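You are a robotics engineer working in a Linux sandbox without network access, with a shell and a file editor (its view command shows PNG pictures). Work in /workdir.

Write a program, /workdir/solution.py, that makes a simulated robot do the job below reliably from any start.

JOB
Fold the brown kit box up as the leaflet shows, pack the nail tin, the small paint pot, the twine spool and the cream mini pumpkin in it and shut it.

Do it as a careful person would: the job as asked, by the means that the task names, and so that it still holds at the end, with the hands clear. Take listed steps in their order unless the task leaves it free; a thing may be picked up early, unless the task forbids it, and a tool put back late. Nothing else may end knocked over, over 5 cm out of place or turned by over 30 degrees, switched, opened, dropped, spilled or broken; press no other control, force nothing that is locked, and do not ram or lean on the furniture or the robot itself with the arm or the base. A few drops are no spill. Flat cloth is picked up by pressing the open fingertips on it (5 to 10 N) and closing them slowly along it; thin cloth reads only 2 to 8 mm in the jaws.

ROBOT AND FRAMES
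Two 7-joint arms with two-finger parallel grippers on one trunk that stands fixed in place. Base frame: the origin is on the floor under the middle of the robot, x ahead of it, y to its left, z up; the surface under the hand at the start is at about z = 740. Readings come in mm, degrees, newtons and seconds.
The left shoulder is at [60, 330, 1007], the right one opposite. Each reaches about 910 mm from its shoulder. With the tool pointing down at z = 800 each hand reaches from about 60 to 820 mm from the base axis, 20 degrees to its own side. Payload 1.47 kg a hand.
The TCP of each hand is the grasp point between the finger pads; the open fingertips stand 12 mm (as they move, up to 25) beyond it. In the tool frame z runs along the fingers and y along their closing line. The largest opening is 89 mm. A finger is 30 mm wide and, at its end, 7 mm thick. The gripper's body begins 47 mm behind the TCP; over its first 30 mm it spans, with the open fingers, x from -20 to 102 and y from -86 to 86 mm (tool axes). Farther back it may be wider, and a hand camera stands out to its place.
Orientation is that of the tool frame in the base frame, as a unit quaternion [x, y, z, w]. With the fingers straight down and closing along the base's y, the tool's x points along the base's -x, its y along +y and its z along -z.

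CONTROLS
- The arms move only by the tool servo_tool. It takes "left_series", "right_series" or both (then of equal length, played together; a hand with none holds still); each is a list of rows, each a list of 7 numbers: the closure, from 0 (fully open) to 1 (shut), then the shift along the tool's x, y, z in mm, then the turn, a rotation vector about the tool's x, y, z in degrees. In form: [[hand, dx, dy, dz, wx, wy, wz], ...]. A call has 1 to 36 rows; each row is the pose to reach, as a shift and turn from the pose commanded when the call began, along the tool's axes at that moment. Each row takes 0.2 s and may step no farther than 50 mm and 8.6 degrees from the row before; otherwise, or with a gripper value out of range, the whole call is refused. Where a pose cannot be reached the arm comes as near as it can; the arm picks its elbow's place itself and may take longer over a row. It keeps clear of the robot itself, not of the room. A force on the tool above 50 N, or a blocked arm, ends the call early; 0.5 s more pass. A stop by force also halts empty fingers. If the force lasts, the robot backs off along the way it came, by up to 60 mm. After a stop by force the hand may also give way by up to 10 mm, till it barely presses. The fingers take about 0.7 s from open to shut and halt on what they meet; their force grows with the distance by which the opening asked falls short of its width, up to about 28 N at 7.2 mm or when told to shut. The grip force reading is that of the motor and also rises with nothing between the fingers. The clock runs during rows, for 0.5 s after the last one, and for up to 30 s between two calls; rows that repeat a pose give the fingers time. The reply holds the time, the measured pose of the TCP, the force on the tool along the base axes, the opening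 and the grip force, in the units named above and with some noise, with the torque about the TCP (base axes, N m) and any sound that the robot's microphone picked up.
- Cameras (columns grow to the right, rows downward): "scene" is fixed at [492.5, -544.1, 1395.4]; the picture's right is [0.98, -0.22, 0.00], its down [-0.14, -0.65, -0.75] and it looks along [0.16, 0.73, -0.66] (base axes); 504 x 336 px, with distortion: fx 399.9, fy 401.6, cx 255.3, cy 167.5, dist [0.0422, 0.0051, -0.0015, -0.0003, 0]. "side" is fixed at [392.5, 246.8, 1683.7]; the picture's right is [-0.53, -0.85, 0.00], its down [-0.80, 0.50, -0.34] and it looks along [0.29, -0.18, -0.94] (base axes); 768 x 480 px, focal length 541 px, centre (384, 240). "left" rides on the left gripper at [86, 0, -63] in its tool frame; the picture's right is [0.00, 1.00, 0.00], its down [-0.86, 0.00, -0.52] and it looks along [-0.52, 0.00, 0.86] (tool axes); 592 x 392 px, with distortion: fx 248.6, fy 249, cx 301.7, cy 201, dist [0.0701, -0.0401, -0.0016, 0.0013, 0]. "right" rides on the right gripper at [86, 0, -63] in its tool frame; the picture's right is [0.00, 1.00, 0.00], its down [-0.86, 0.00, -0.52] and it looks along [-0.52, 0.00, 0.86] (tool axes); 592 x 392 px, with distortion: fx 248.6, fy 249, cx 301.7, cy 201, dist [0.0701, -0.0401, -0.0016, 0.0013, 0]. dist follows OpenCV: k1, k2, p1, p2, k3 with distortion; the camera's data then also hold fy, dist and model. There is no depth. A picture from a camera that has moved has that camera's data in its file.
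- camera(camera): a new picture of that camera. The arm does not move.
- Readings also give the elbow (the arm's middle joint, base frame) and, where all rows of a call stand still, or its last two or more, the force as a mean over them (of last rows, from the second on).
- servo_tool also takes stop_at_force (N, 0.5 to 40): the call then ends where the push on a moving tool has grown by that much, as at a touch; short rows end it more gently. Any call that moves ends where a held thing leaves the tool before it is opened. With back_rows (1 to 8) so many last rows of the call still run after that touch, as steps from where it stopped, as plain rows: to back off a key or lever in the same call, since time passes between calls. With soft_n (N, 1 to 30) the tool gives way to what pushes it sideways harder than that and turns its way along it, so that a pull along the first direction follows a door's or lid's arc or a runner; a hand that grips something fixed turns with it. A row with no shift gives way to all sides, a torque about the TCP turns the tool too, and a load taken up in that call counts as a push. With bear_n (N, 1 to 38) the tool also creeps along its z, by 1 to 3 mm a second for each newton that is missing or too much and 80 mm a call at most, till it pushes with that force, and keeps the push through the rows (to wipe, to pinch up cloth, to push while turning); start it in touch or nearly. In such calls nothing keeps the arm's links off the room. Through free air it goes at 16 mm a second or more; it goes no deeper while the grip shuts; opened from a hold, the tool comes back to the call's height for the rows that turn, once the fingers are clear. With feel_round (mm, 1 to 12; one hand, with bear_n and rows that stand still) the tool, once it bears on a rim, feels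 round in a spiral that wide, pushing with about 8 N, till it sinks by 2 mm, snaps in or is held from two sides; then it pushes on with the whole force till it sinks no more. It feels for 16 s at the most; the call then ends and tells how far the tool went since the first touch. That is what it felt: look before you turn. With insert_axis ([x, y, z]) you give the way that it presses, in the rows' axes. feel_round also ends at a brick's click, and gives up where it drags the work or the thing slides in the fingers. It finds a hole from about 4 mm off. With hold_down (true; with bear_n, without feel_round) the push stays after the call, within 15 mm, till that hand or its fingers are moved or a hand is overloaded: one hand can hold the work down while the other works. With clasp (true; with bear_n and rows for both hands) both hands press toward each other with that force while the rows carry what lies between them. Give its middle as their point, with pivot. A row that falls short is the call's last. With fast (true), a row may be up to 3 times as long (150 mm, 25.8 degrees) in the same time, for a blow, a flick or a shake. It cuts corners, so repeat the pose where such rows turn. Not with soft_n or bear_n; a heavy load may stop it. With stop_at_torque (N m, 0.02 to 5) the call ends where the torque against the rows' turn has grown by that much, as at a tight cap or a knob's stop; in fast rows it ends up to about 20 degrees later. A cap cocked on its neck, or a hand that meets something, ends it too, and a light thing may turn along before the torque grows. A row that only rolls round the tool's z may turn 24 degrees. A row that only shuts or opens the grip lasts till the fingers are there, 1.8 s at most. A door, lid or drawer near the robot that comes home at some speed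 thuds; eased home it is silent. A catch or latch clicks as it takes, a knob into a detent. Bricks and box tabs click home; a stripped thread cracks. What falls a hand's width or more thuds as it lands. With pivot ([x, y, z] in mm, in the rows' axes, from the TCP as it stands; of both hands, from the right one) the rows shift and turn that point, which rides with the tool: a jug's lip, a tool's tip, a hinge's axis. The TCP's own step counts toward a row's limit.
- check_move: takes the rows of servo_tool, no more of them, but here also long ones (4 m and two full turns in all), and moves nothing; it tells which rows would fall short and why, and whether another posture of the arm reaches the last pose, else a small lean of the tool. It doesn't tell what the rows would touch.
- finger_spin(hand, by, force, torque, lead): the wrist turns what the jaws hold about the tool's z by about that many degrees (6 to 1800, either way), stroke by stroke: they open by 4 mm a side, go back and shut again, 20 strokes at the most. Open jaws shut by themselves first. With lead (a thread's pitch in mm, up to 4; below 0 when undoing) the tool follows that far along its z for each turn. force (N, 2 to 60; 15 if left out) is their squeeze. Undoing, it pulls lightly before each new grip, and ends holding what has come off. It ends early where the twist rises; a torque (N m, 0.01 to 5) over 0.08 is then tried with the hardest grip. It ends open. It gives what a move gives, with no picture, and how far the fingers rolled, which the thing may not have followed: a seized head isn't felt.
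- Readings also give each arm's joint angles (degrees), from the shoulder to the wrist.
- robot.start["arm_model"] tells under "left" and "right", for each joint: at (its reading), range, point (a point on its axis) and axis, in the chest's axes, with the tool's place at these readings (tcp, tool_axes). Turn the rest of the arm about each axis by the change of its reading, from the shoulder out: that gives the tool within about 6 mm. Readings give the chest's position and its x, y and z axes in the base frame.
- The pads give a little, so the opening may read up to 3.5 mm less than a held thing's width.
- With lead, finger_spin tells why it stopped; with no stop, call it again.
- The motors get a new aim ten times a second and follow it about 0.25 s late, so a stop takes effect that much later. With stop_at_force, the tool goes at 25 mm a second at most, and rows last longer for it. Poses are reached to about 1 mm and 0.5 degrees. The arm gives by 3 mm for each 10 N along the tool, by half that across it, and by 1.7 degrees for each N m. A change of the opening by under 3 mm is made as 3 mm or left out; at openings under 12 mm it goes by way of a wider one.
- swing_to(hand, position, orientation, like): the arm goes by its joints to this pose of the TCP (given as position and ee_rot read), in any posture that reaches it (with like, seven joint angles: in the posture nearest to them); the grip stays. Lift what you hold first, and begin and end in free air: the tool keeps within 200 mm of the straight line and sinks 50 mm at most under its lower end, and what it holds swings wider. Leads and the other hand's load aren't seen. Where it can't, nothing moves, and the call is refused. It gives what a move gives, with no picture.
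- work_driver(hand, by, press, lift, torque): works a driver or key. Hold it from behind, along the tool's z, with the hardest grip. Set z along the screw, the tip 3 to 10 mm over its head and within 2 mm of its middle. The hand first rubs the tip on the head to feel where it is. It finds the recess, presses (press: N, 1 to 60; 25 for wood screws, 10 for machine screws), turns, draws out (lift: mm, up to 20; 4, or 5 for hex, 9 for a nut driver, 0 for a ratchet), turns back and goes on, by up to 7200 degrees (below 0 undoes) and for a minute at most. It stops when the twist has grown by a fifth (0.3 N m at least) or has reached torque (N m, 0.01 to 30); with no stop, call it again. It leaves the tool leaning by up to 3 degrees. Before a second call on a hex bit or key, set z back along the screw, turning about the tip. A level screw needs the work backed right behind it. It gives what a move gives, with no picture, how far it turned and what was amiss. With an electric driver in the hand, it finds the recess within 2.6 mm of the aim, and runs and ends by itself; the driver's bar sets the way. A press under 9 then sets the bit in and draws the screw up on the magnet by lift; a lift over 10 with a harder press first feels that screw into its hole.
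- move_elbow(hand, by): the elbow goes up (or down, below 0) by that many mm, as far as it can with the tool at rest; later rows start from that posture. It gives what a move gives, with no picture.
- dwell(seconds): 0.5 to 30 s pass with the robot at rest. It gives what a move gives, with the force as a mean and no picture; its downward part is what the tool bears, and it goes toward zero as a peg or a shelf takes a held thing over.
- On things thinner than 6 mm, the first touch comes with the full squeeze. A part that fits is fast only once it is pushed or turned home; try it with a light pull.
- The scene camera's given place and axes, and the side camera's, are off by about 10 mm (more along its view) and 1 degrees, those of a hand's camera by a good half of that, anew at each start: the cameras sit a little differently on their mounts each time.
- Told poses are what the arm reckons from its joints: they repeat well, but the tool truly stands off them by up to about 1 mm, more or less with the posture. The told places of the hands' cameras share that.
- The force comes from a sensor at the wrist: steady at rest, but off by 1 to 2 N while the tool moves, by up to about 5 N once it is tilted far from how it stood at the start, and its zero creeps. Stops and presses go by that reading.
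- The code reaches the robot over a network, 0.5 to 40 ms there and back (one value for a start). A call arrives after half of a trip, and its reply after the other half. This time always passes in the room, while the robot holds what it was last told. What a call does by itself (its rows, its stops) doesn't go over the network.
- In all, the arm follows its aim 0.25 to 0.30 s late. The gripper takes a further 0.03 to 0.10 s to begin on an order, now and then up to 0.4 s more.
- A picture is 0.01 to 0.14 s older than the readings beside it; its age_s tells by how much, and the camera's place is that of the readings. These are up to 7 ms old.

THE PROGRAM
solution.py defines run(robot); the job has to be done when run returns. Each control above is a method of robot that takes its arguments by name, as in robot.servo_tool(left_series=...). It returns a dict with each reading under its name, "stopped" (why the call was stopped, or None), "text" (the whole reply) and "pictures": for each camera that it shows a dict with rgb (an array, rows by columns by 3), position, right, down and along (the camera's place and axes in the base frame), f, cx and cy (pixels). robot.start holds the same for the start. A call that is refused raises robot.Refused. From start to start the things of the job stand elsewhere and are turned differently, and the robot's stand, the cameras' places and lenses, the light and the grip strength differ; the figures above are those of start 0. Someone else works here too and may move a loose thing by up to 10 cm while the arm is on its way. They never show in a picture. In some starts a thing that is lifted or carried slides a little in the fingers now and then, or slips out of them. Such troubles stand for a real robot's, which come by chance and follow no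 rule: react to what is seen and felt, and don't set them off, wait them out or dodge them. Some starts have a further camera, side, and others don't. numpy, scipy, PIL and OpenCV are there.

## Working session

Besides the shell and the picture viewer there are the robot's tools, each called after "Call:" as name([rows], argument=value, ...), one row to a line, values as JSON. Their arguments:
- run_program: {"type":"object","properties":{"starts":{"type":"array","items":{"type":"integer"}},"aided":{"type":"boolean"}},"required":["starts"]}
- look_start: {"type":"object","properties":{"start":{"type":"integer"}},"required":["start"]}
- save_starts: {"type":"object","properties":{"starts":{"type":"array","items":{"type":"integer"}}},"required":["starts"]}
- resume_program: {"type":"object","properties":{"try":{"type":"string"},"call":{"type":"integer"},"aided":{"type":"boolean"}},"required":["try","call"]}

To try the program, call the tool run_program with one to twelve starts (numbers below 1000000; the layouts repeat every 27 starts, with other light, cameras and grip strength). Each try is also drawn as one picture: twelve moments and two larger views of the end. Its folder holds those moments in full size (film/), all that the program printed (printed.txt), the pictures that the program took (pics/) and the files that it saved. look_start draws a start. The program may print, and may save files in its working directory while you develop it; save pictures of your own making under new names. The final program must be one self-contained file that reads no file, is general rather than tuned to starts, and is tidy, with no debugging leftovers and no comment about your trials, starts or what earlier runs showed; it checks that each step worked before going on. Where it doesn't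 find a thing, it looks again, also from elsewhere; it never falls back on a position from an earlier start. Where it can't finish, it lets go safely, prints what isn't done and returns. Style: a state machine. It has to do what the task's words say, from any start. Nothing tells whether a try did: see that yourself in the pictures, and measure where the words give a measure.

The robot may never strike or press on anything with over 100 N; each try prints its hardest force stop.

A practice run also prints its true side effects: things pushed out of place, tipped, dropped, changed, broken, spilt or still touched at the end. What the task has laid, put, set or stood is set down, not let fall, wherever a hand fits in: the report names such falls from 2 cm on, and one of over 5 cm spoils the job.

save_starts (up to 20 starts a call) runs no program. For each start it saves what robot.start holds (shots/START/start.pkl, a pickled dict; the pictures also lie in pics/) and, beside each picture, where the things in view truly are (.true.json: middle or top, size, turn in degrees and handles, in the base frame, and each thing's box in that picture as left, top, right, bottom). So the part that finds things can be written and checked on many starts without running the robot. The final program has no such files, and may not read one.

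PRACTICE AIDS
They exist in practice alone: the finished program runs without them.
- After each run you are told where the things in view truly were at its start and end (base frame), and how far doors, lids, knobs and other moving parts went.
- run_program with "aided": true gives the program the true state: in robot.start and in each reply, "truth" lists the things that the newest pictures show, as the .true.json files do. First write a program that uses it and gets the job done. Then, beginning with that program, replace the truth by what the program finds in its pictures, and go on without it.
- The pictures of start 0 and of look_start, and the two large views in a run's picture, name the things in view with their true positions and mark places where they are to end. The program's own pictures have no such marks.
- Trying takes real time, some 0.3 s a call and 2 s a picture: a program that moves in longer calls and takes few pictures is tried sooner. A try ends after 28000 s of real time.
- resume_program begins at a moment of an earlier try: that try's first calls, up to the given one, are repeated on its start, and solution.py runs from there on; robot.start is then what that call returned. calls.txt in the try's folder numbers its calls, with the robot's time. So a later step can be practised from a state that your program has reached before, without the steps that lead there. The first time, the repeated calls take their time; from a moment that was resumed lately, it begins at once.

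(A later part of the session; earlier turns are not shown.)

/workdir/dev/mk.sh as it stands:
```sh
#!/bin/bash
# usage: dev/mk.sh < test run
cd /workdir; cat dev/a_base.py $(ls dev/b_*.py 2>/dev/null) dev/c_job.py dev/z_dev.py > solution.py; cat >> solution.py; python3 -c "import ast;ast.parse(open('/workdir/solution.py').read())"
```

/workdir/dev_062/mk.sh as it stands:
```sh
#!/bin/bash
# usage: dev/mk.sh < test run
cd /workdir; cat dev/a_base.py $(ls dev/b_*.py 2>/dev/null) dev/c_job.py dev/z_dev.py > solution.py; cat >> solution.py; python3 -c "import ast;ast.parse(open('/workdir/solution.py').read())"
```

```bash
cd /workdir; cat dev/b_things.py; cat dev/sl.sh; cat /tmp/p1.py
```

```text
# ---------------------------------------------------------------- the things to pack

Size = namedtuple("Size", "radius height rim")  # rim: the height of the outline that shows from above
THINGS = {
    "nail tin": Size(24.5, 26.0, 26.0),
    "small paint pot": Size(20.0, 35.0, 35.0),
    "twine spool": Size(22.5, 34.0, 34.0),
    "cream mini pumpkin": Size(22.5, 33.0, 21.0),
}
CELL = 1.5
Fall = namedtuple("Fall", "score place level tilt bearing")  # level: of its foot; tilt and bearing: of its axis


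def ramp(value, none, full):
    return np.clip((value - none) / (full - none), 0, 1)


def round_mean(image, inner, outer, pattern=np.ones_like):
    """The mean of a map over a ring about each cell; `pattern` weighs it by the direction."""
    reach = int(outer / CELL) + 1
    x, y = np.mgrid[-reach:reach + 1, -reach:reach + 1] * CELL
    ring = ramp(np.hypot(x, y), inner - CELL, inner) * ramp(np.hypot(x, y), outer + CELL, outer)
    return cv2.filter2D(np.float32(image), -1, np.float32(ring * pattern(np.arctan2(y, x)) / ring.sum()))


def grid_about(place, reach):
    return table_grid(CELL, 0, place[0] - reach, place[0] + reach, place[1] - reach, place[1] + reach)


def apart(grid, places):
    """The cells that lie clear of things standing at these places."""
    clear = np.ones(grid.shape[:-1], bool)
    for place in places:
        clear &= np.linalg.norm(grid[..., :2] - place, axis=-1) > 32
    return clear


def likeness(view, name, grid, in_box):
    """For each cell of a grid on the table: how much the picture looks like this thing standing there."""
    radius, _, rim = THINGS[name]
    pixels = view.project(grid + rim * Z)
    rgb = view.colours(pixels)
    dx, dy = np.gradient(np.dstack([np.log(rgb[..., 1] + 15), 4 * greenness(rgb), warmth(rgb)]), axis=(0, 1))
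    strongest = cv2.dilate((dx * dx + dy * dy).sum(axis=2), np.ones((3, 3), np.uint8)) + 0.0006
    score = (round_mean((dx * dx - dy * dy).sum(axis=2) / strongest, radius, radius, lambda a: np.cos(2 * a))
             + round_mean(2 * (dx * dy).sum(axis=2) / strongest, radius, radius, lambda a: np.sin(2 * a)))
    score *= ramp(round_mean(view.shows(pixels) & (rgb[..., 0] > 55), 0, radius), 0.75, 0.9)
    ground = is_table(rgb) | (rgb.min(axis=2) > 235) | in_box
    score *= ramp(round_mean(ground, radius + 8, radius + 18), 0.15, 0.4)
    warm = round_mean(warmth(rgb), 9, radius - 5)
    if name == "twine spool":
        return score * ramp(warm, 0.22, 0.32) * ramp(warm, 1.1, 0.9)
    top = warmth(view.colours(view.project(grid + 31 * Z)))
    stem = ramp(cv2.dilate(round_mean(top, 0, 2.5), np.ones((5, 5), np.uint8)) - round_mean(top, 8, 13), 0.08, 0.2)
    pale = ramp(warm, 0.3, 0.2) * ramp(round_mean(is_table(rgb) & (rgb[..., 1] < 190), 0, radius - 4), 0.6, 0.3)
    return score * pale * (0.3 + stem if name == "cream mini pumpkin" else 1 - 0.7 * stem)


def find_things(views, names, grid, box, taken=(), least=0.45):
    """The places (x, y) of the named things that these pictures show on the table or in the box."""
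    in_box = np.all(np.abs(box.from_base(grid)[..., :2]) < 110, axis=-1)
    maps = np.array([np.max([likeness(view, name, grid, in_box) for view in views], axis=0) for name in names])
    maps *= apart(grid, taken)
    best, spots = maps.max(axis=0), []
    while best.max() > least and len(spots) < 8:
        distance = np.linalg.norm(grid - grid[np.unravel_index(best.argmax(), best.shape)], axis=-1)
        spots.append(distance < 9)
        best[distance < 36] = 0
    scores = np.array([[scored[spot].max() for spot in spots] for scored in maps]).reshape(len(names), -1)
    found = {}
    for row, column in zip(*linear_sum_assignment(scores, maximize=True)):
        if scores[row, column] > least:
            weights = np.maximum(maps[row] - 0.8 * scores[row, column], 0)[spots[column]]
            found[names[row]] = np.average(grid[spots[column]][:, :2], axis=0, weights=weights)
            DBG[names[row]]=scores[row,column]  #dev
    return found


def edge_map(view):
    """For each pixel: the cosine and sine of twice its edge's angle, and 1 unless a black finger hides it."""
    dy, dx = np.gradient(np.dstack([np.log(view.rgb[..., 1] + 15), warmth(view.rgb)]), axis=(0, 1))
    edges = np.dstack([(dx * dx - dy * dy).sum(axis=2), 2 * (dx * dy).sum(axis=2)])
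    edges = cv2.GaussianBlur(edges / ((dx * dx + dy * dy).sum(axis=2, keepdims=True) + 0.0004), (0, 0), 0.6)
    hidden = (view.rgb[..., 0] < 70) & (warmth(view.rgb) < 0.25)
    shown = 1 - cv2.dilate(np.float32(hidden), np.ones((7, 7), np.uint8))
    return np.dstack([edges * shown[..., None], shown])


def contour(name, axis, sight):
    """Points about a thing's middle that make its outline when seen along these lines, and the outline's way at each."""
    radius, half = THINGS[name].radius, THINGS[name].height / 2
    side = np.cross(axis, sight + 1e-6)
    side /= np.linalg.norm(side, axis=1, keepdims=True)
    top, facing = np.cross(side, axis), (sight @ axis)[:, None]

    def ellipse(middle, other, last):
        return [(middle + radius * side * cosd(angle) + other * sind(angle), other / radius * cosd(angle) - side * sind(angle))
                for angle in range(15, last, 30)]

    if name == "cream mini pumpkin":
        steep = np.arctan2(facing / half, np.sum(sight * top, axis=1, keepdims=True) / radius)
        return ellipse(0, half * np.cos(steep) * axis - radius * np.sin(steep) * top, 360)
    front = np.sign(facing) * axis
    return (ellipse(half * front, radius * top, 360) + ellipse(-half * front, radius * top, 180)
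            + [(part * half * front + end * (radius - 2) * side, front) for end in (-1, 1) for part in (-0.6, 0, 0.6)])


def outline_fit(view, edges, name, middles, axis):
    """For a thing about this axis at each of these middles: how well the edges fit its outline, and how much of it shows."""
    offsets, tangents = np.array(contour(name, axis, view.position - middles)).swapaxes(0, 1)
    pixels = view.project(middles + offsets)
    way = view.project(middles + offsets + tangents) - pixels
    slope = 2 * np.arctan2(way[..., 1], way[..., 0])
    seen = cv2.remap(edges, pixels.astype(np.float32), None, cv2.INTER_LINEAR)
    return -np.mean(seen[..., 0] * np.cos(slope) + seen[..., 1] * np.sin(slope), axis=0), seen[..., 2].mean(axis=0)


def likely_cells(views, name, grid, card):
    """Every other cell of those that show a thing's colours and have the table or the card about them."""
    votes, seen = 0, 0
    for view in views:
        pixels = view.project(grid + 22 * Z)
        rgb = view.colours(pixels)
        on_card = cv2.remap(view.silhouette(card), pixels.astype(np.float32), None, cv2.INTER_NEAREST) > 0
        pale = (warmth(rgb) < 0.36) & ((greenness(rgb) < 0.04) | (rgb.min(axis=2) > 205))
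        coloured = {"twine spool": is_card(rgb), "small paint pot": pale | (warmth(rgb) > 1)}.get(name, pale)
        shown = rgb[..., 0] > 55
        votes += shown & (round_mean(coloured, 0, 12) > 0.4) & (round_mean(is_table(rgb) | on_card, 34, 46) > 0.45)
        seen += shown
    return grid[::2, ::2][(votes > 0.3 * seen)[::2, ::2]]


def find_fallen(views, name, cells, levels, tilts=(0, 90), count=1):
    """The likeliest ways in which a thing stands, leans or lies over these cells, best first."""
    radius, height, _ = THINGS[name]
    feet = np.concatenate([cells + level * Z for level in levels])
    if not len(feet):
        return []
    feet = feet[::len(feet) // 30000 + 1]
    ways = [(tilt, bearing) for tilt in tilts for bearing in range(0, {0: 1, 90: 180}.get(tilt, 360), 15)]
    edges, fits = [edge_map(view) for view in views], []
    for tilt, bearing in ways:
        axis = turn(Z, bearing) @ (U * sind(tilt) + Z * cosd(tilt))
        middles = feet + (radius * sind(tilt) + height / 2 * cosd(tilt)) * Z
        fit, shown = np.sum([outline_fit(view, edge, name, middles, axis) for view, edge in zip(views, edges)], axis=0)
        fits.append(fit / (shown + 0.5) - 0.05 * (0 < tilt < 90))
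    fits, found = np.array(fits), []
    for _ in range(count):
        way, cell = np.unravel_index(fits.argmax(), fits.shape)
        found.append(Fall(fits[way, cell], feet[cell, :2], feet[cell, 2] - TABLE, *ways[way]))
        fits[:, np.linalg.norm((feet - feet[cell])[:, :2], axis=1) < 30] = 0
    return found


def clash(fall, other):
    return np.linalg.norm(fall.place - other.place) < 32 and abs(fall.level - other.level) < 20
DBG={}  #dev
#!/bin/bash
# short log from the first drop on
for d in "$@"; do echo "== $d"; awk '/DROP|Trouble/{p=1} p' /workdir/runs/$d/log.txt | grep -v " look\| things\|touch True [-0-9]\?[0-9]\.\|heard\|on purpose\|held thing left" | sed 's/cream mini //; s/small paint //; s/twine //; s/nail //; s/^ *//; s/#[0-9]* //; s/ z\[.*\]//' | cut -c1-${W:-130} | head -${N:-40}; done
import glob,pickle,re,time,numpy as np
def mod(d):
    g={}; exec(''.join(open(f'/workdir/{d}/{n}.py').read() for n in ('a_base','b_eyes','b_things','c_job')),g); return g
O,N=mod('dev_066'),mod('dev')
seen=set()
for f in sorted(glob.glob('/workdir/runs/0*/find*.pkl')):
    st=int(re.search(r'start(\d+)',f).group(1))%27
    if st in seen: continue
    d=pickle.load(open(f,'rb'))
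    if len(d['found'])<4 or d.get('packed'): continue
    k=int(re.findall(r'\d+',f)[-1]); lk=f.replace(f'find{k:02d}',f'look{k-1:02d}')
    try: ang=pickle.load(open(lk,'rb'))['angles']
    except Exception: continue
    seen.add(st); out=[]
    for g in (O,N):
        j=g['Job'].__new__(g['Job']); v=d['box']; j.box=g['Frame'](*v['origin'][:2],v['heading'],v['mirror']); j.angles=ang
        j.things=dict(d['found']); j.packed={}; j.lying_=0; j.grasps=[]; j.blocked=[]; j.missed=[]
        if g is O: j.lying={}
        else: j.fallen={}; j.astray={}
        res=[]; t0=time.time()
        while j.things:
            pl={n:j.plan_grasp(n) for n in j.things}
            gr=max(filter(None,pl.values()),key=lambda x:x.tilt); j.grasps.append(gr); j.steepest=gr
            if g is N: spot=j.free_spot()
            else:
                free=[s for s in g['SLOTS'] if all(np.linalg.norm(j.box.to_base(s)[:2]-p)>49 for p in j.others(gr.name).values())]; spot=min(free,key=lambda s:s@j.outward(gr.hand))
            res.append(f"{gr.name[-3:]} {gr.hand[0]} {gr.heading:.0f} t{gr.tilt} w{gr.wide:.0f}"+(f" a{gr.aside}h{gr.higher}" if g is N and (gr.aside or gr.higher) else '')+f" {spot[0]:.0f},{spot[1]:.0f}")
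            j.packed[gr.name]=j.box.to_base(spot)[:2]; del j.things[gr.name]
        out.append(res)
    print(st,f'{time.time()-t0:.1f}s','same' if out[0]==out[1] else [(a,b) for a,b in zip(*out) if a!=b],flush=True)
```

```bash
cd /workdir; timeout 560 python3 /tmp/p1.py 2>&1 | cut -c1-260; cat dev/z_dev.py | head -130
```

```text
11 0.7s [('pot r 22 t32 w64 -37,-22', 'pot r 7 t32 w64 -37,-22')]
12 0.7s same
18 0.6s same
19 0.9s same
22 0.5s same
25 0.7s same
26 0.7s [('pot l -5 t8 w64 -37,-22', 'pot l -3 t8 w64 -37,-22')]
1 0.8s same
3 0.8s same
13 0.8s same
21 0.8s [('pot l -9 t14 w64 -37,34', 'pot l -24 t14 w64 -37,34')]
7 0.9s same
17 0.8s same
20 1.6s same
8 1.5s same
0 1.1s same
2 1.1s same
4 1.0s same
5 1.1s same
6 1.7s same
9 1.1s same
10 1.2s same
14 1.5s same
15 1.4s same
16 1.5s same

# ---------------------------------------------------------------- dev harness
import pickle, sys
np.set_printoptions(precision=1, suppress=True, linewidth=200)
SHORT={'near side':'sN','far side':'sF','near front ear':'feN','far front ear':'feF','near back ear':'beN','far back ear':'beF','front wall':'front','wall top':'top','inner wall':'inner','back wall':'back','lid':'lid','near wing':'wN','far wing':'wF','flap':'flap'}
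_print=print
def print(*a,**k):
    with open('log.txt','a') as f: _print(*a,file=f)
class Spy:
    """robot proxy: keeps the truth and the pictures"""
    def __init__(s,robot): s.r=robot; s.start=robot.start; s.Refused=robot.Refused; s.th={}; s.pics=[]; s.t=0; s.n=0; s.take(robot.start); s.dev=None
    def take(s,rep):
        s.t=rep.get('time',s.t); t=rep.get('truth')
        if t:
            if isinstance(t,dict): t=t.get('things',t)
            for x in t: s.th[x['name'].replace('brown kit box','').strip() or 'box']=dict(x,seen=s.t)
        for c,p in (rep.get('pictures') or {}).items(): s.pics.append((c,p))
    def __getattr__(s,name):
        def call(**kw):
            s.n+=1
            try: rep=getattr(s.r,name)(**kw)
            except s.Refused as e: print('!! refused',name,str(e)[:200]); raise
            s.take(rep)
            ex=[l[:200] for l in rep['text'].split('\n') if name!='camera' and not l.startswith(('left_','right_','time','chest')) and 'joints allow' not in l and 'stops so far' not in l and 'as was asked' not in l and 'hardest press' not in l]
            f=sys._getframe(1)
            while f.f_code.co_name in ('move_both','move','jaws','wait','swing','travel','pinch'): f=f.f_back
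            if ex: print(f'!! {s.t:.0f} {f.f_code.co_name}:{f.f_lineno}',' / '.join(ex))
            if name!='camera' and s.dev and s.dev.job.box:
                s.dev.job.arms.reading=rep
                open('moves.txt','a').write(f'{s.n} {f.f_code.co_name}:{f.f_lineno} {name[:5]} '+s.dev.state()+'\n')
            return rep
        return call
class Dev:
    def __init__(s,job,truth=False):
        s.job=job; s.spy=job.robot; s.spy.dev=s; job.dev=s; s.k=0; s.use=truth; s.prior=None; s.aided=bool(s.spy.th); s.snaps=True
        for h in HANDS:
            if job.arms.aim[h].width<2.5: job.arms.aim[h].width=0.
    def true(s):
        th=s.spy.th; b=th['box']; yaw=b['yaw']; m=1 if cosd(yaw)>0 else -1
        f=Frame(b['centre'][0],b['centre'][1],(yaw if m>0 else yaw%360-180),m); ang={}; fresh=[]
        for n,x in th.items():
            if 'now' in x:
                n=n.replace('lid wing','wing').replace('lid flap','flap').replace('left','near' if m>0 else 'far').replace('right','far' if m>0 else 'near')
                if n in SHORT:
                    ang[n]=x['now']
                    if x['seen']>s.spy.t-.3: fresh.append(n)
        return f,ang,fresh
    def line(s):
        f,ang,fresh=s.true(); B=s.job.box
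        return f"d{B.from_base(f.origin)[:2]} {f.heading-B.heading:.1f} t{s.spy.th['box'].get('tilt','')} "+' '.join(f"{SHORT[n]}={ang[n]:.0f}" for n in SHORT if n in fresh and abs(ang[n])>.5)
    def angles(s,tag,*cams):
        if not (s.aided and s.snaps): return
        for c in cams or ('side' if 'side' in s.job.eyes.cameras else 'scene',): s.spy.camera(camera=c)
        print(f'  {s.spy.t:.0f}s #{s.spy.n} {tag}:',s.line())
    def before(s,creases): s.prior=(vars(s.job.box).copy(),dict(s.job.angles),creases)
    def compare(s,tag,met):
        j=s.job; s.k+=1
        cr=s.prior[2] if s.prior else ()
        print(f'{s.spy.t:.0f}s #{s.spy.n} {tag}{s.k} {j.box.origin[:2]} {j.box.heading:.1f} met{np.round(np.array(met)*100).astype(int)}',' '.join(f'{SHORT[n]}={j.angles[n]:.0f}' for n in cr),'| '+s.line() if s.aided else '', f'edge {j.eyes.edge.origin[0]:.1f} {j.eyes.edge.heading:.2f}' if tag=='survey' else '')
        T=s.true() if s.aided else None
        pickle.dump(dict(tag=tag,call=s.spy.n,pics=s.spy.pics[-(8 if tag=='survey' else 2+len(j.fixed_cameras)):],prior=s.prior,errors=j.eyes.errors,balance=j.eyes.balance,edge=vars(j.eyes.edge),box=vars(j.box),angles=j.angles,fixed=j.fixed_cameras,things=j.things,packed=j.packed,true=T and (vars(T[0]),T[1]),th=s.spy.th),open(f'look{s.k:02d}.pkl','wb'))
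        if s.use and s.aided and tag!='survey':
            f,ang,_=T
            if np.linalg.norm(f.origin-j.box.origin)>3 or abs(f.heading-j.box.heading)>1.5: j.box=f; print('  (truth used)')
            for n in cr:
                if n in ang and abs(ang[n]-j.angles[n])>4: j.angles[n]=ang[n]
    FIRST='survey'; STOP=(); STATE=None; TRUTH=False; HOOK=None; SNAPS=True
    @classmethod
    def wrap(c,robot):
        j=Job(Spy(robot)); d=c(j,truth=c.TRUTH); d.snaps=c.SNAPS
        if c.STATE: d.restore(c.STATE)
        if c.HOOK: c.HOOK(j)
        return j,c.FIRST
    def next(s,state):
        if state in s.STOP: return 'done'
        return state
    def note(s,t): print(f'  {s.spy.t:.0f}s #{s.spy.n} {t}')
    def things(s,views=None):
        j=s.job; s.k+=1; s.findpics=s.spy.pics[-4:]
        s.note('things '+' '.join(f"{n[-5:]}{p.round()}:{DBG[n]:.2f}"+(f" e{np.linalg.norm(p-s.spy.th[n]['centre'][:2]):.1f}" if n in s.spy.th else '') for n,p in j.things.items()))
        if views: pickle.dump(dict(pics=s.spy.pics[-4:],errors=j.eyes.errors,balance=j.eyes.balance,box=vars(j.box),th=s.spy.th,found=j.things,packed=j.packed),open(f'find{s.k:02d}.pkl','wb'))
    CHEAT=False
    def dump(s,tag,n,pics,**kw):
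        j=s.job; s.k+=1
        pickle.dump(dict(pics=pics,errors=j.eyes.errors,balance=j.eyes.balance,box=vars(j.box),angles=j.angles,th=s.spy.th,name=n,dropped=j.astray,others=j.others(n),**kw),open(f'{tag}{s.k:02d}.pkl','wb'))
    def fallen(s,n,rough,f,merit):
        j=s.job; t=s.spy.th.get(n)
        s.note(f"above {n[-5:]} {rough.score:.2f}>{f.score:.2f}/{merit:.2f} uv{j.box.from_base((*f.place,0))[:2].round()} L{f.level:.0f} t{f.tilt} b{f.bearing}"+(f" | e{np.linalg.norm(f.place-t['centre'][:2]):.1f} foot{t['foot_top_z'][0]-740:.0f} t{t['tilt']} y{(t['yaw']+90)%180:.0f}" if t else ''))
        s.dump('above',n,s.findpics+s.spy.pics[-1:],place=rough.place)
    def repacked(s,falls):
        for n,f in zip(s.job.packed,falls):
            t=s.spy.th.get(n); e=t and np.linalg.norm(f.place-t['centre'][:2]); m=np.linalg.norm(f.place-s.job.packed[n])
            if m>8 or (e or 0)>5: s.note(f"inbox {n[-5:]} {f.score:.2f} moved {m:.0f} e{e and round(e)}")
    def plans(s,plans):
        if set(plans)&set(s.job.fallen): s.note('plans '+' '.join(f"{n[-5:]}:{g and (g.hand[0],*np.round(g[2:]).astype(int).tolist())}" for n,g in plans.items() if n in s.job.fallen))
    def aimed(s,n,place,seen):
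        t=s.spy.th.get(n); j=s.job; s.k+=1
        if n not in seen or np.linalg.norm(seen[n]-place)>3.5 or DBG[n]<.4 or (t and np.linalg.norm(seen[n]-t['centre'][:2])>3.5):
            s.note(f"aim {n} was {place} seen {seen.get(n)} {DBG[n]:.2f} true {t and t['centre']}")
            pickle.dump(dict(pics=s.spy.pics[-1:],errors=j.eyes.errors,balance=j.eyes.balance,box=vars(j.box),th=s.spy.th,place=place,name=n),open(f'aim{s.k:02d}.pkl','wb'))
    def packed(s,n,spot):
        j=s.job
        if s.aided and s.snaps: s.spy.camera(camera=j.grasp.hand)
        t=s.spy.th.get(n); s.note(f"packed {n} {j.grasp.hand} {np.round(j.grasp[2:]).astype(int)} at{spot[:2]} "+(f"off {j.box.from_base(t['centre'])[:2]-j.box.from_base((*j.packed[n],0))[:2]} z{t['foot_top_z']} t{t['tilt']}" if t else ''))
    def probe(s,tag):
        j=s.job; e=j.eyes; vs=[e.view(c) for c in (*HANDS,*j.fixed_cameras)]; s.k+=1
        b,a,met=e.fit(vs,j.box,j.angles,('lid',))
        s.note(f"probe {tag} {j.box.from_base(b.origin)[:2]} {b.heading-j.box.heading:.1f} lid={a['lid']:.0f} met{np.round(np.array(met)*100).astype(int)} "+(s.line() if s.aided else ''))
        T=s.true() if s.aided else None
        pickle.dump(dict(tag=tag,pics=s.spy.pics[-len(vs):],errors=e.errors,balance=e.balance,edge=vars(e.edge),box=vars(j.box),angles=j.angles,true=T and (vars(T[0]),T[1])),open(f'probe{s.k:02d}.pkl','wb'))
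    def state(s):
        a=s.job.arms; B=s.job.box; o=f"{a.reading['time']:.1f}"
        for n,h in (('F',s.job.front_hand),('L',s.job.lid_hand)):
            m=a.measured(h); o+=f" |{n} {B.from_base(m.position+m.axes[:,2]*fingertip(m.width))} F{a.force(h)@B.axes} w{m.width:.1f} q{np.array(a.reading[h+'_joint angles']).round().astype(int)}"
        return o
    def restore(s,path):
        d=pickle.loads(path); j=s.job
        def fr(v): return Frame(*v['origin'][:2],v['heading'],v['mirror'])
        j.box=fr(d['box']); j.angles=d['angles']; j.eyes.errors=d['errors']; j.eyes.balance=d['balance']; j.eyes.edge=fr(d['edge']); j.fixed_cameras=d['fixed']; j.eyes.cameras=list(d['errors']); j.things=d.get('things') or {}; j.packed=d.get('packed') or {}
```

```bash
cd /workdir; cat dev/a_base.py
```

```text
import re
from collections import Counter, namedtuple
from contextlib import suppress
from functools import partial
from itertools import combinations, product

import cv2
import numpy as np
from scipy.optimize import least_squares, linear_sum_assignment
from scipy.spatial.transform import Rotation

TABLE = 740.0
HANDS = ("left", "right")
U, V, Z = np.eye(3)
OPEN, WRIST, REACH = 88.9, 247.0, 690.0
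SHOULDERS = {"left": np.array([60.0, 330.0]), "right": np.array([60.0, -330.0])}


class Trouble(Exception):
    """A step did not work."""


def require(condition, complaint):
    if not condition:
        raise Trouble(complaint)


# ---------------------------------------------------------------- geometry

def sind(degrees):
    return np.sin(np.radians(degrees))


def cosd(degrees):
    return np.cos(np.radians(degrees))


def unit(vector):
    vector = np.asarray(vector, float)
    return vector / np.linalg.norm(vector)


def turn(axis, degrees):
    return Rotation.from_rotvec(unit(axis) * np.radians(degrees)).as_matrix()


def bearing_of(vector):
    return np.degrees(np.arctan2(vector[1], vector[0]))


def between(bearing, other):
    return abs((bearing - other + 180) % 360 - 180)


def leaning(toward, degrees):
    """The fingers' direction when the hand's top leans toward a level direction."""
    return -Z * cosd(degrees) - unit(toward) * sind(degrees)


def steps(first, last, most):
    return np.linspace(first, last, int(np.ceil(abs(last - first) / most)) + 1)


def fingertip(width):
    """How far the fingertips stand beyond the TCP at this opening."""
    return np.sqrt(55.0 ** 2 - (width / 2 - 9) ** 2) - 29.9


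class Pose:
    """A TCP pose in the base frame, with the jaws' opening."""

    def __init__(self, position, axes, width):
        self.position, self.axes, self.width = np.array(position, float), np.array(axes, float), width

    def shifted(self, by):
        return Pose(self.position + by, self.axes, self.width)

    def back(self, distance):
        """Drawn back along the fingers."""
        return self.shifted(-distance * self.axes[:, 2])

    def opened(self, width):
        return Pose(self.position, self.axes, width)

    def height(self):
        """How high the fingertips are over the table."""
        return self.position[2] + self.axes[2, 2] * fingertip(self.width) - TABLE

    def spin(self, other):
        return Rotation.from_matrix(self.axes.T @ other.axes).as_rotvec(degrees=True)

    def toward(self, other, part):
        return Pose(self.position + part * (other.position - self.position),
                    self.axes @ Rotation.from_rotvec(part * self.spin(other), degrees=True).as_matrix(),
                    self.width + part * (other.width - self.width))

    def longest_step(self, goal, done, pace):
        """The share of the way to a goal that the next row may cover."""
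        distance, rise = np.linalg.norm(goal.position - self.position), goal.height() - self.height()
        if rise < distance / 2:
            pace = min(pace, np.interp(self.height() + done * rise, [75, 130], [13, 45]))
        return 1 / max(distance / pace, np.linalg.norm(self.spin(goal)) / 7.5, 1)


class Frame:
    """Axes on the table. For the box: u across it, v toward its lid, z up. It may be mirrored."""

    def __init__(self, x, y, heading, mirror=1):
        self.origin, self.heading, self.mirror = np.array([x, y, TABLE]), heading, mirror
        self.axes = turn(Z, heading) @ np.diag([1.0, mirror, 1.0])

    def to_base(self, points):
        return self.origin + np.asarray(points, float) @ self.axes.T

    def moved(self, by, heading=0.0):
        return Frame(*self.to_base(by)[:2], self.heading + heading, self.mirror)

    def from_base(self, points):
        return (np.asarray(points, float) - self.origin) @ self.axes

    def pose(self, point, along, camera, width=0.0, finger=None):
        """Puts the fingertips' middle at a point, or the pad's end of the finger on the side `finger`."""
        z = unit(self.axes @ along)
        x = self.axes @ camera
        x = unit(x - z * (x @ z))
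        y = np.cross(z, x)
        position = self.to_base(point) - z * fingertip(width)
        if finger is not None:
            position -= y * np.sign(y @ (self.axes @ finger)) * width / 2
        return Pose(position, np.column_stack([x, y, z]), width)


# ---------------------------------------------------------------- the arms

class Arms:
    """Moves the hands through poses and keeps the newest readings."""

    def __init__(self, robot):
        self.robot, self.reading = robot, robot.start
        self.aim = {hand: self.measured(hand) for hand in HANDS}
        self.carrying, self.bearing, self.clicks = None, None, 0

    def measured(self, hand):
        axes = Rotation.from_quat(self.reading[hand + "_ee_rot"]).as_matrix()
        return Pose(self.reading[hand + "_position"], axes, self.width(hand))

    def width(self, hand):
        return float(np.clip(self.reading[hand + "_gripper_width"], 0, OPEN))

    def force(self, hand):
        return np.array(self.reading[hand + "_force"], float)

    def _rows(self, paths, pace):
        """Splits paths of equal length into rows that go in step. Near the table the hands go gently."""
        rows = {hand: [] for hand in paths}
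        last = {hand: self.aim[hand] for hand in paths}
        for goals in zip(*paths.values()):
            goals, done = dict(zip(paths, goals)), 0.0
            parts = []
            while done < 1 - 1e-6:
                done += min(last[hand].longest_step(goal, done, pace) for hand, goal in goals.items())
                parts.append(done)
            for hand, goal in goals.items():
                rows[hand] += [last[hand].toward(goal, part / done) for part in parts]
            last = goals
        return rows

    def _row(self, hand, pose):
        start = self.aim[hand]
        closure = np.clip(1 - pose.width / OPEN, 0, 1)
        return [float(value) for value in (closure, *((pose.position - start.position) @ start.axes), *start.spin(pose))]

    def move_both(self, paths, pace=45.0, **options):
        """Plays the paths; `pace` is the longest step of a row. Tells why it stopped, or None."""
        rows = self._rows(paths, pace)
        while any(rows.values()):
            series = {hand: [self._row(hand, pose) for pose in poses[:36]] for hand, poses in rows.items()}
            spun = np.max([np.linalg.norm(np.array(part)[:, 4:], axis=1) for part in series.values()], axis=0)
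            count = int(np.argmax(spun > 90)) if spun.max() > 90 else len(spun)
            self.reading = self.robot.servo_tool(
                **{hand + "_series": part[:count] for hand, part in series.items()}, **options)
            self.clicks += sum(line.count("click") for line in self.reading["text"].splitlines() if "heard" in line)
            stopped, before = self.reading["stopped"], dict(self.aim)
            if not stopped:
                self.aim.update({hand: poses[count - 1] for hand, poses in rows.items()})
                if any(float(miss) > 10 for miss in re.findall(r"short by ([\d.]+) mm", self.reading["text"])):
                    self.aim.update({hand: self.measured(hand).opened(self.aim[hand].width) for hand in rows})
                    raise Trouble("a pose is out of reach")
                rows = {hand: poses[count:] for hand, poses in rows.items()}
                continue
            for hand in rows if "as was asked" in stopped else HANDS:
                self.aim[hand] = self.measured(hand).opened(self.aim[hand].width)
            if "as was asked" in stopped:
                return stopped
            if "left the tool" not in stopped or self.carrying:
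                raise Trouble(stopped)
            row = int(re.search(r"row (\d+)", stopped).group(1)) - 1
            left = len(next(iter(rows.values()))) - row
            rows = self._rows({hand: rows[hand][row:] if hand in rows else [before[hand]] * left for hand in HANDS}, pace)
        return None

    def move(self, hand, *poses, **options):
        return self.move_both({hand: list(poses)}, **options)

    def jaws(self, hand, width):
        return self.move(hand, self.aim[hand].opened(width))

    def bear(self, hand, force):
        """Presses straight down with this force and keeps pressing while the other hand works."""
        down = (-Z @ self.aim[hand].axes).tolist()
        self.move(hand, *[self.aim[hand]] * 7, bear_n=force, insert_axis=down, hold_down=True)
        self.bearing = hand

    def ease(self):
        """Ends such a press."""
        hand, self.bearing = self.bearing, None
        self.move(hand, self.aim[hand].shifted(12 * Z), self.aim[hand].shifted(40 * Z))
        self.aim[hand] = self.measured(hand).opened(self.aim[hand].width)

    def wait(self, seconds):
        self.reading = self.robot.dwell(seconds=seconds)

    def posture(self, hand, pose):
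        """Joint angles of a relaxed, elbow-up posture for a pose."""
        side = 1 if hand == "left" else -1
        wrist = pose.position - WRIST * pose.axes[:, 2]
        ahead, inward = wrist[0] - 60, 330 - side * wrist[1]
        bearing = bearing_of((ahead, inward))
        camera = bearing_of((pose.axes[0, 0], -side * pose.axes[1, 0]))
        reach = np.hypot(ahead, inward)
        shoulder = np.interp(reach, [300, 600, 700], [-8, 38, 60])
        elbow = np.interp(reach, [300, 600, 700], [163, 95, 55])
        return [bearing, shoulder, 0.0, elbow, 0.0, 180 - shoulder - elbow, (bearing - camera + 180) % 360 - 180]

    def twisted(self, hand):
        """Whether the wrist has flipped over on its way."""
        joints = self.reading[hand + "_joint angles"]
        return abs(joints[4]) > 95 or joints[5] < 0

    def swing(self, hand, pose):
        orientation = Rotation.from_matrix(pose.axes).as_quat()
        try:
            self.reading = self.robot.swing_to(hand=hand, position=pose.position.tolist(), orientation=orientation.tolist(),
                                               like=[float(angle) for angle in self.posture(hand, pose)])
        except self.robot.Refused:
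            self.move(hand, pose.opened(self.aim[hand].width))
        else:
            self.aim[hand] = self.measured(hand).opened(self.aim[hand].width)
```

```bash
cd /workdir; (cat dev/drop2.py; echo "DROP_SEED=1") | dev/mk.sh; tail -3 solution.py; ls runs | tail -8
```

```text
DROP_SEED=0; DROP_WHAT=dict.fromkeys(THINGS,1); DROP_KINDS=['edge','edge','top','top','corner','front','back']; RIM=None
Dev.HOOK=drop_hook; TRIES.update(place=14,find=8,pick=12); Dev.SNAPS=False
DROP_SEED=1
068_start41
068_start42
068_start43
068_start44
068_start45
069_start43
070_start43
071_start43
```

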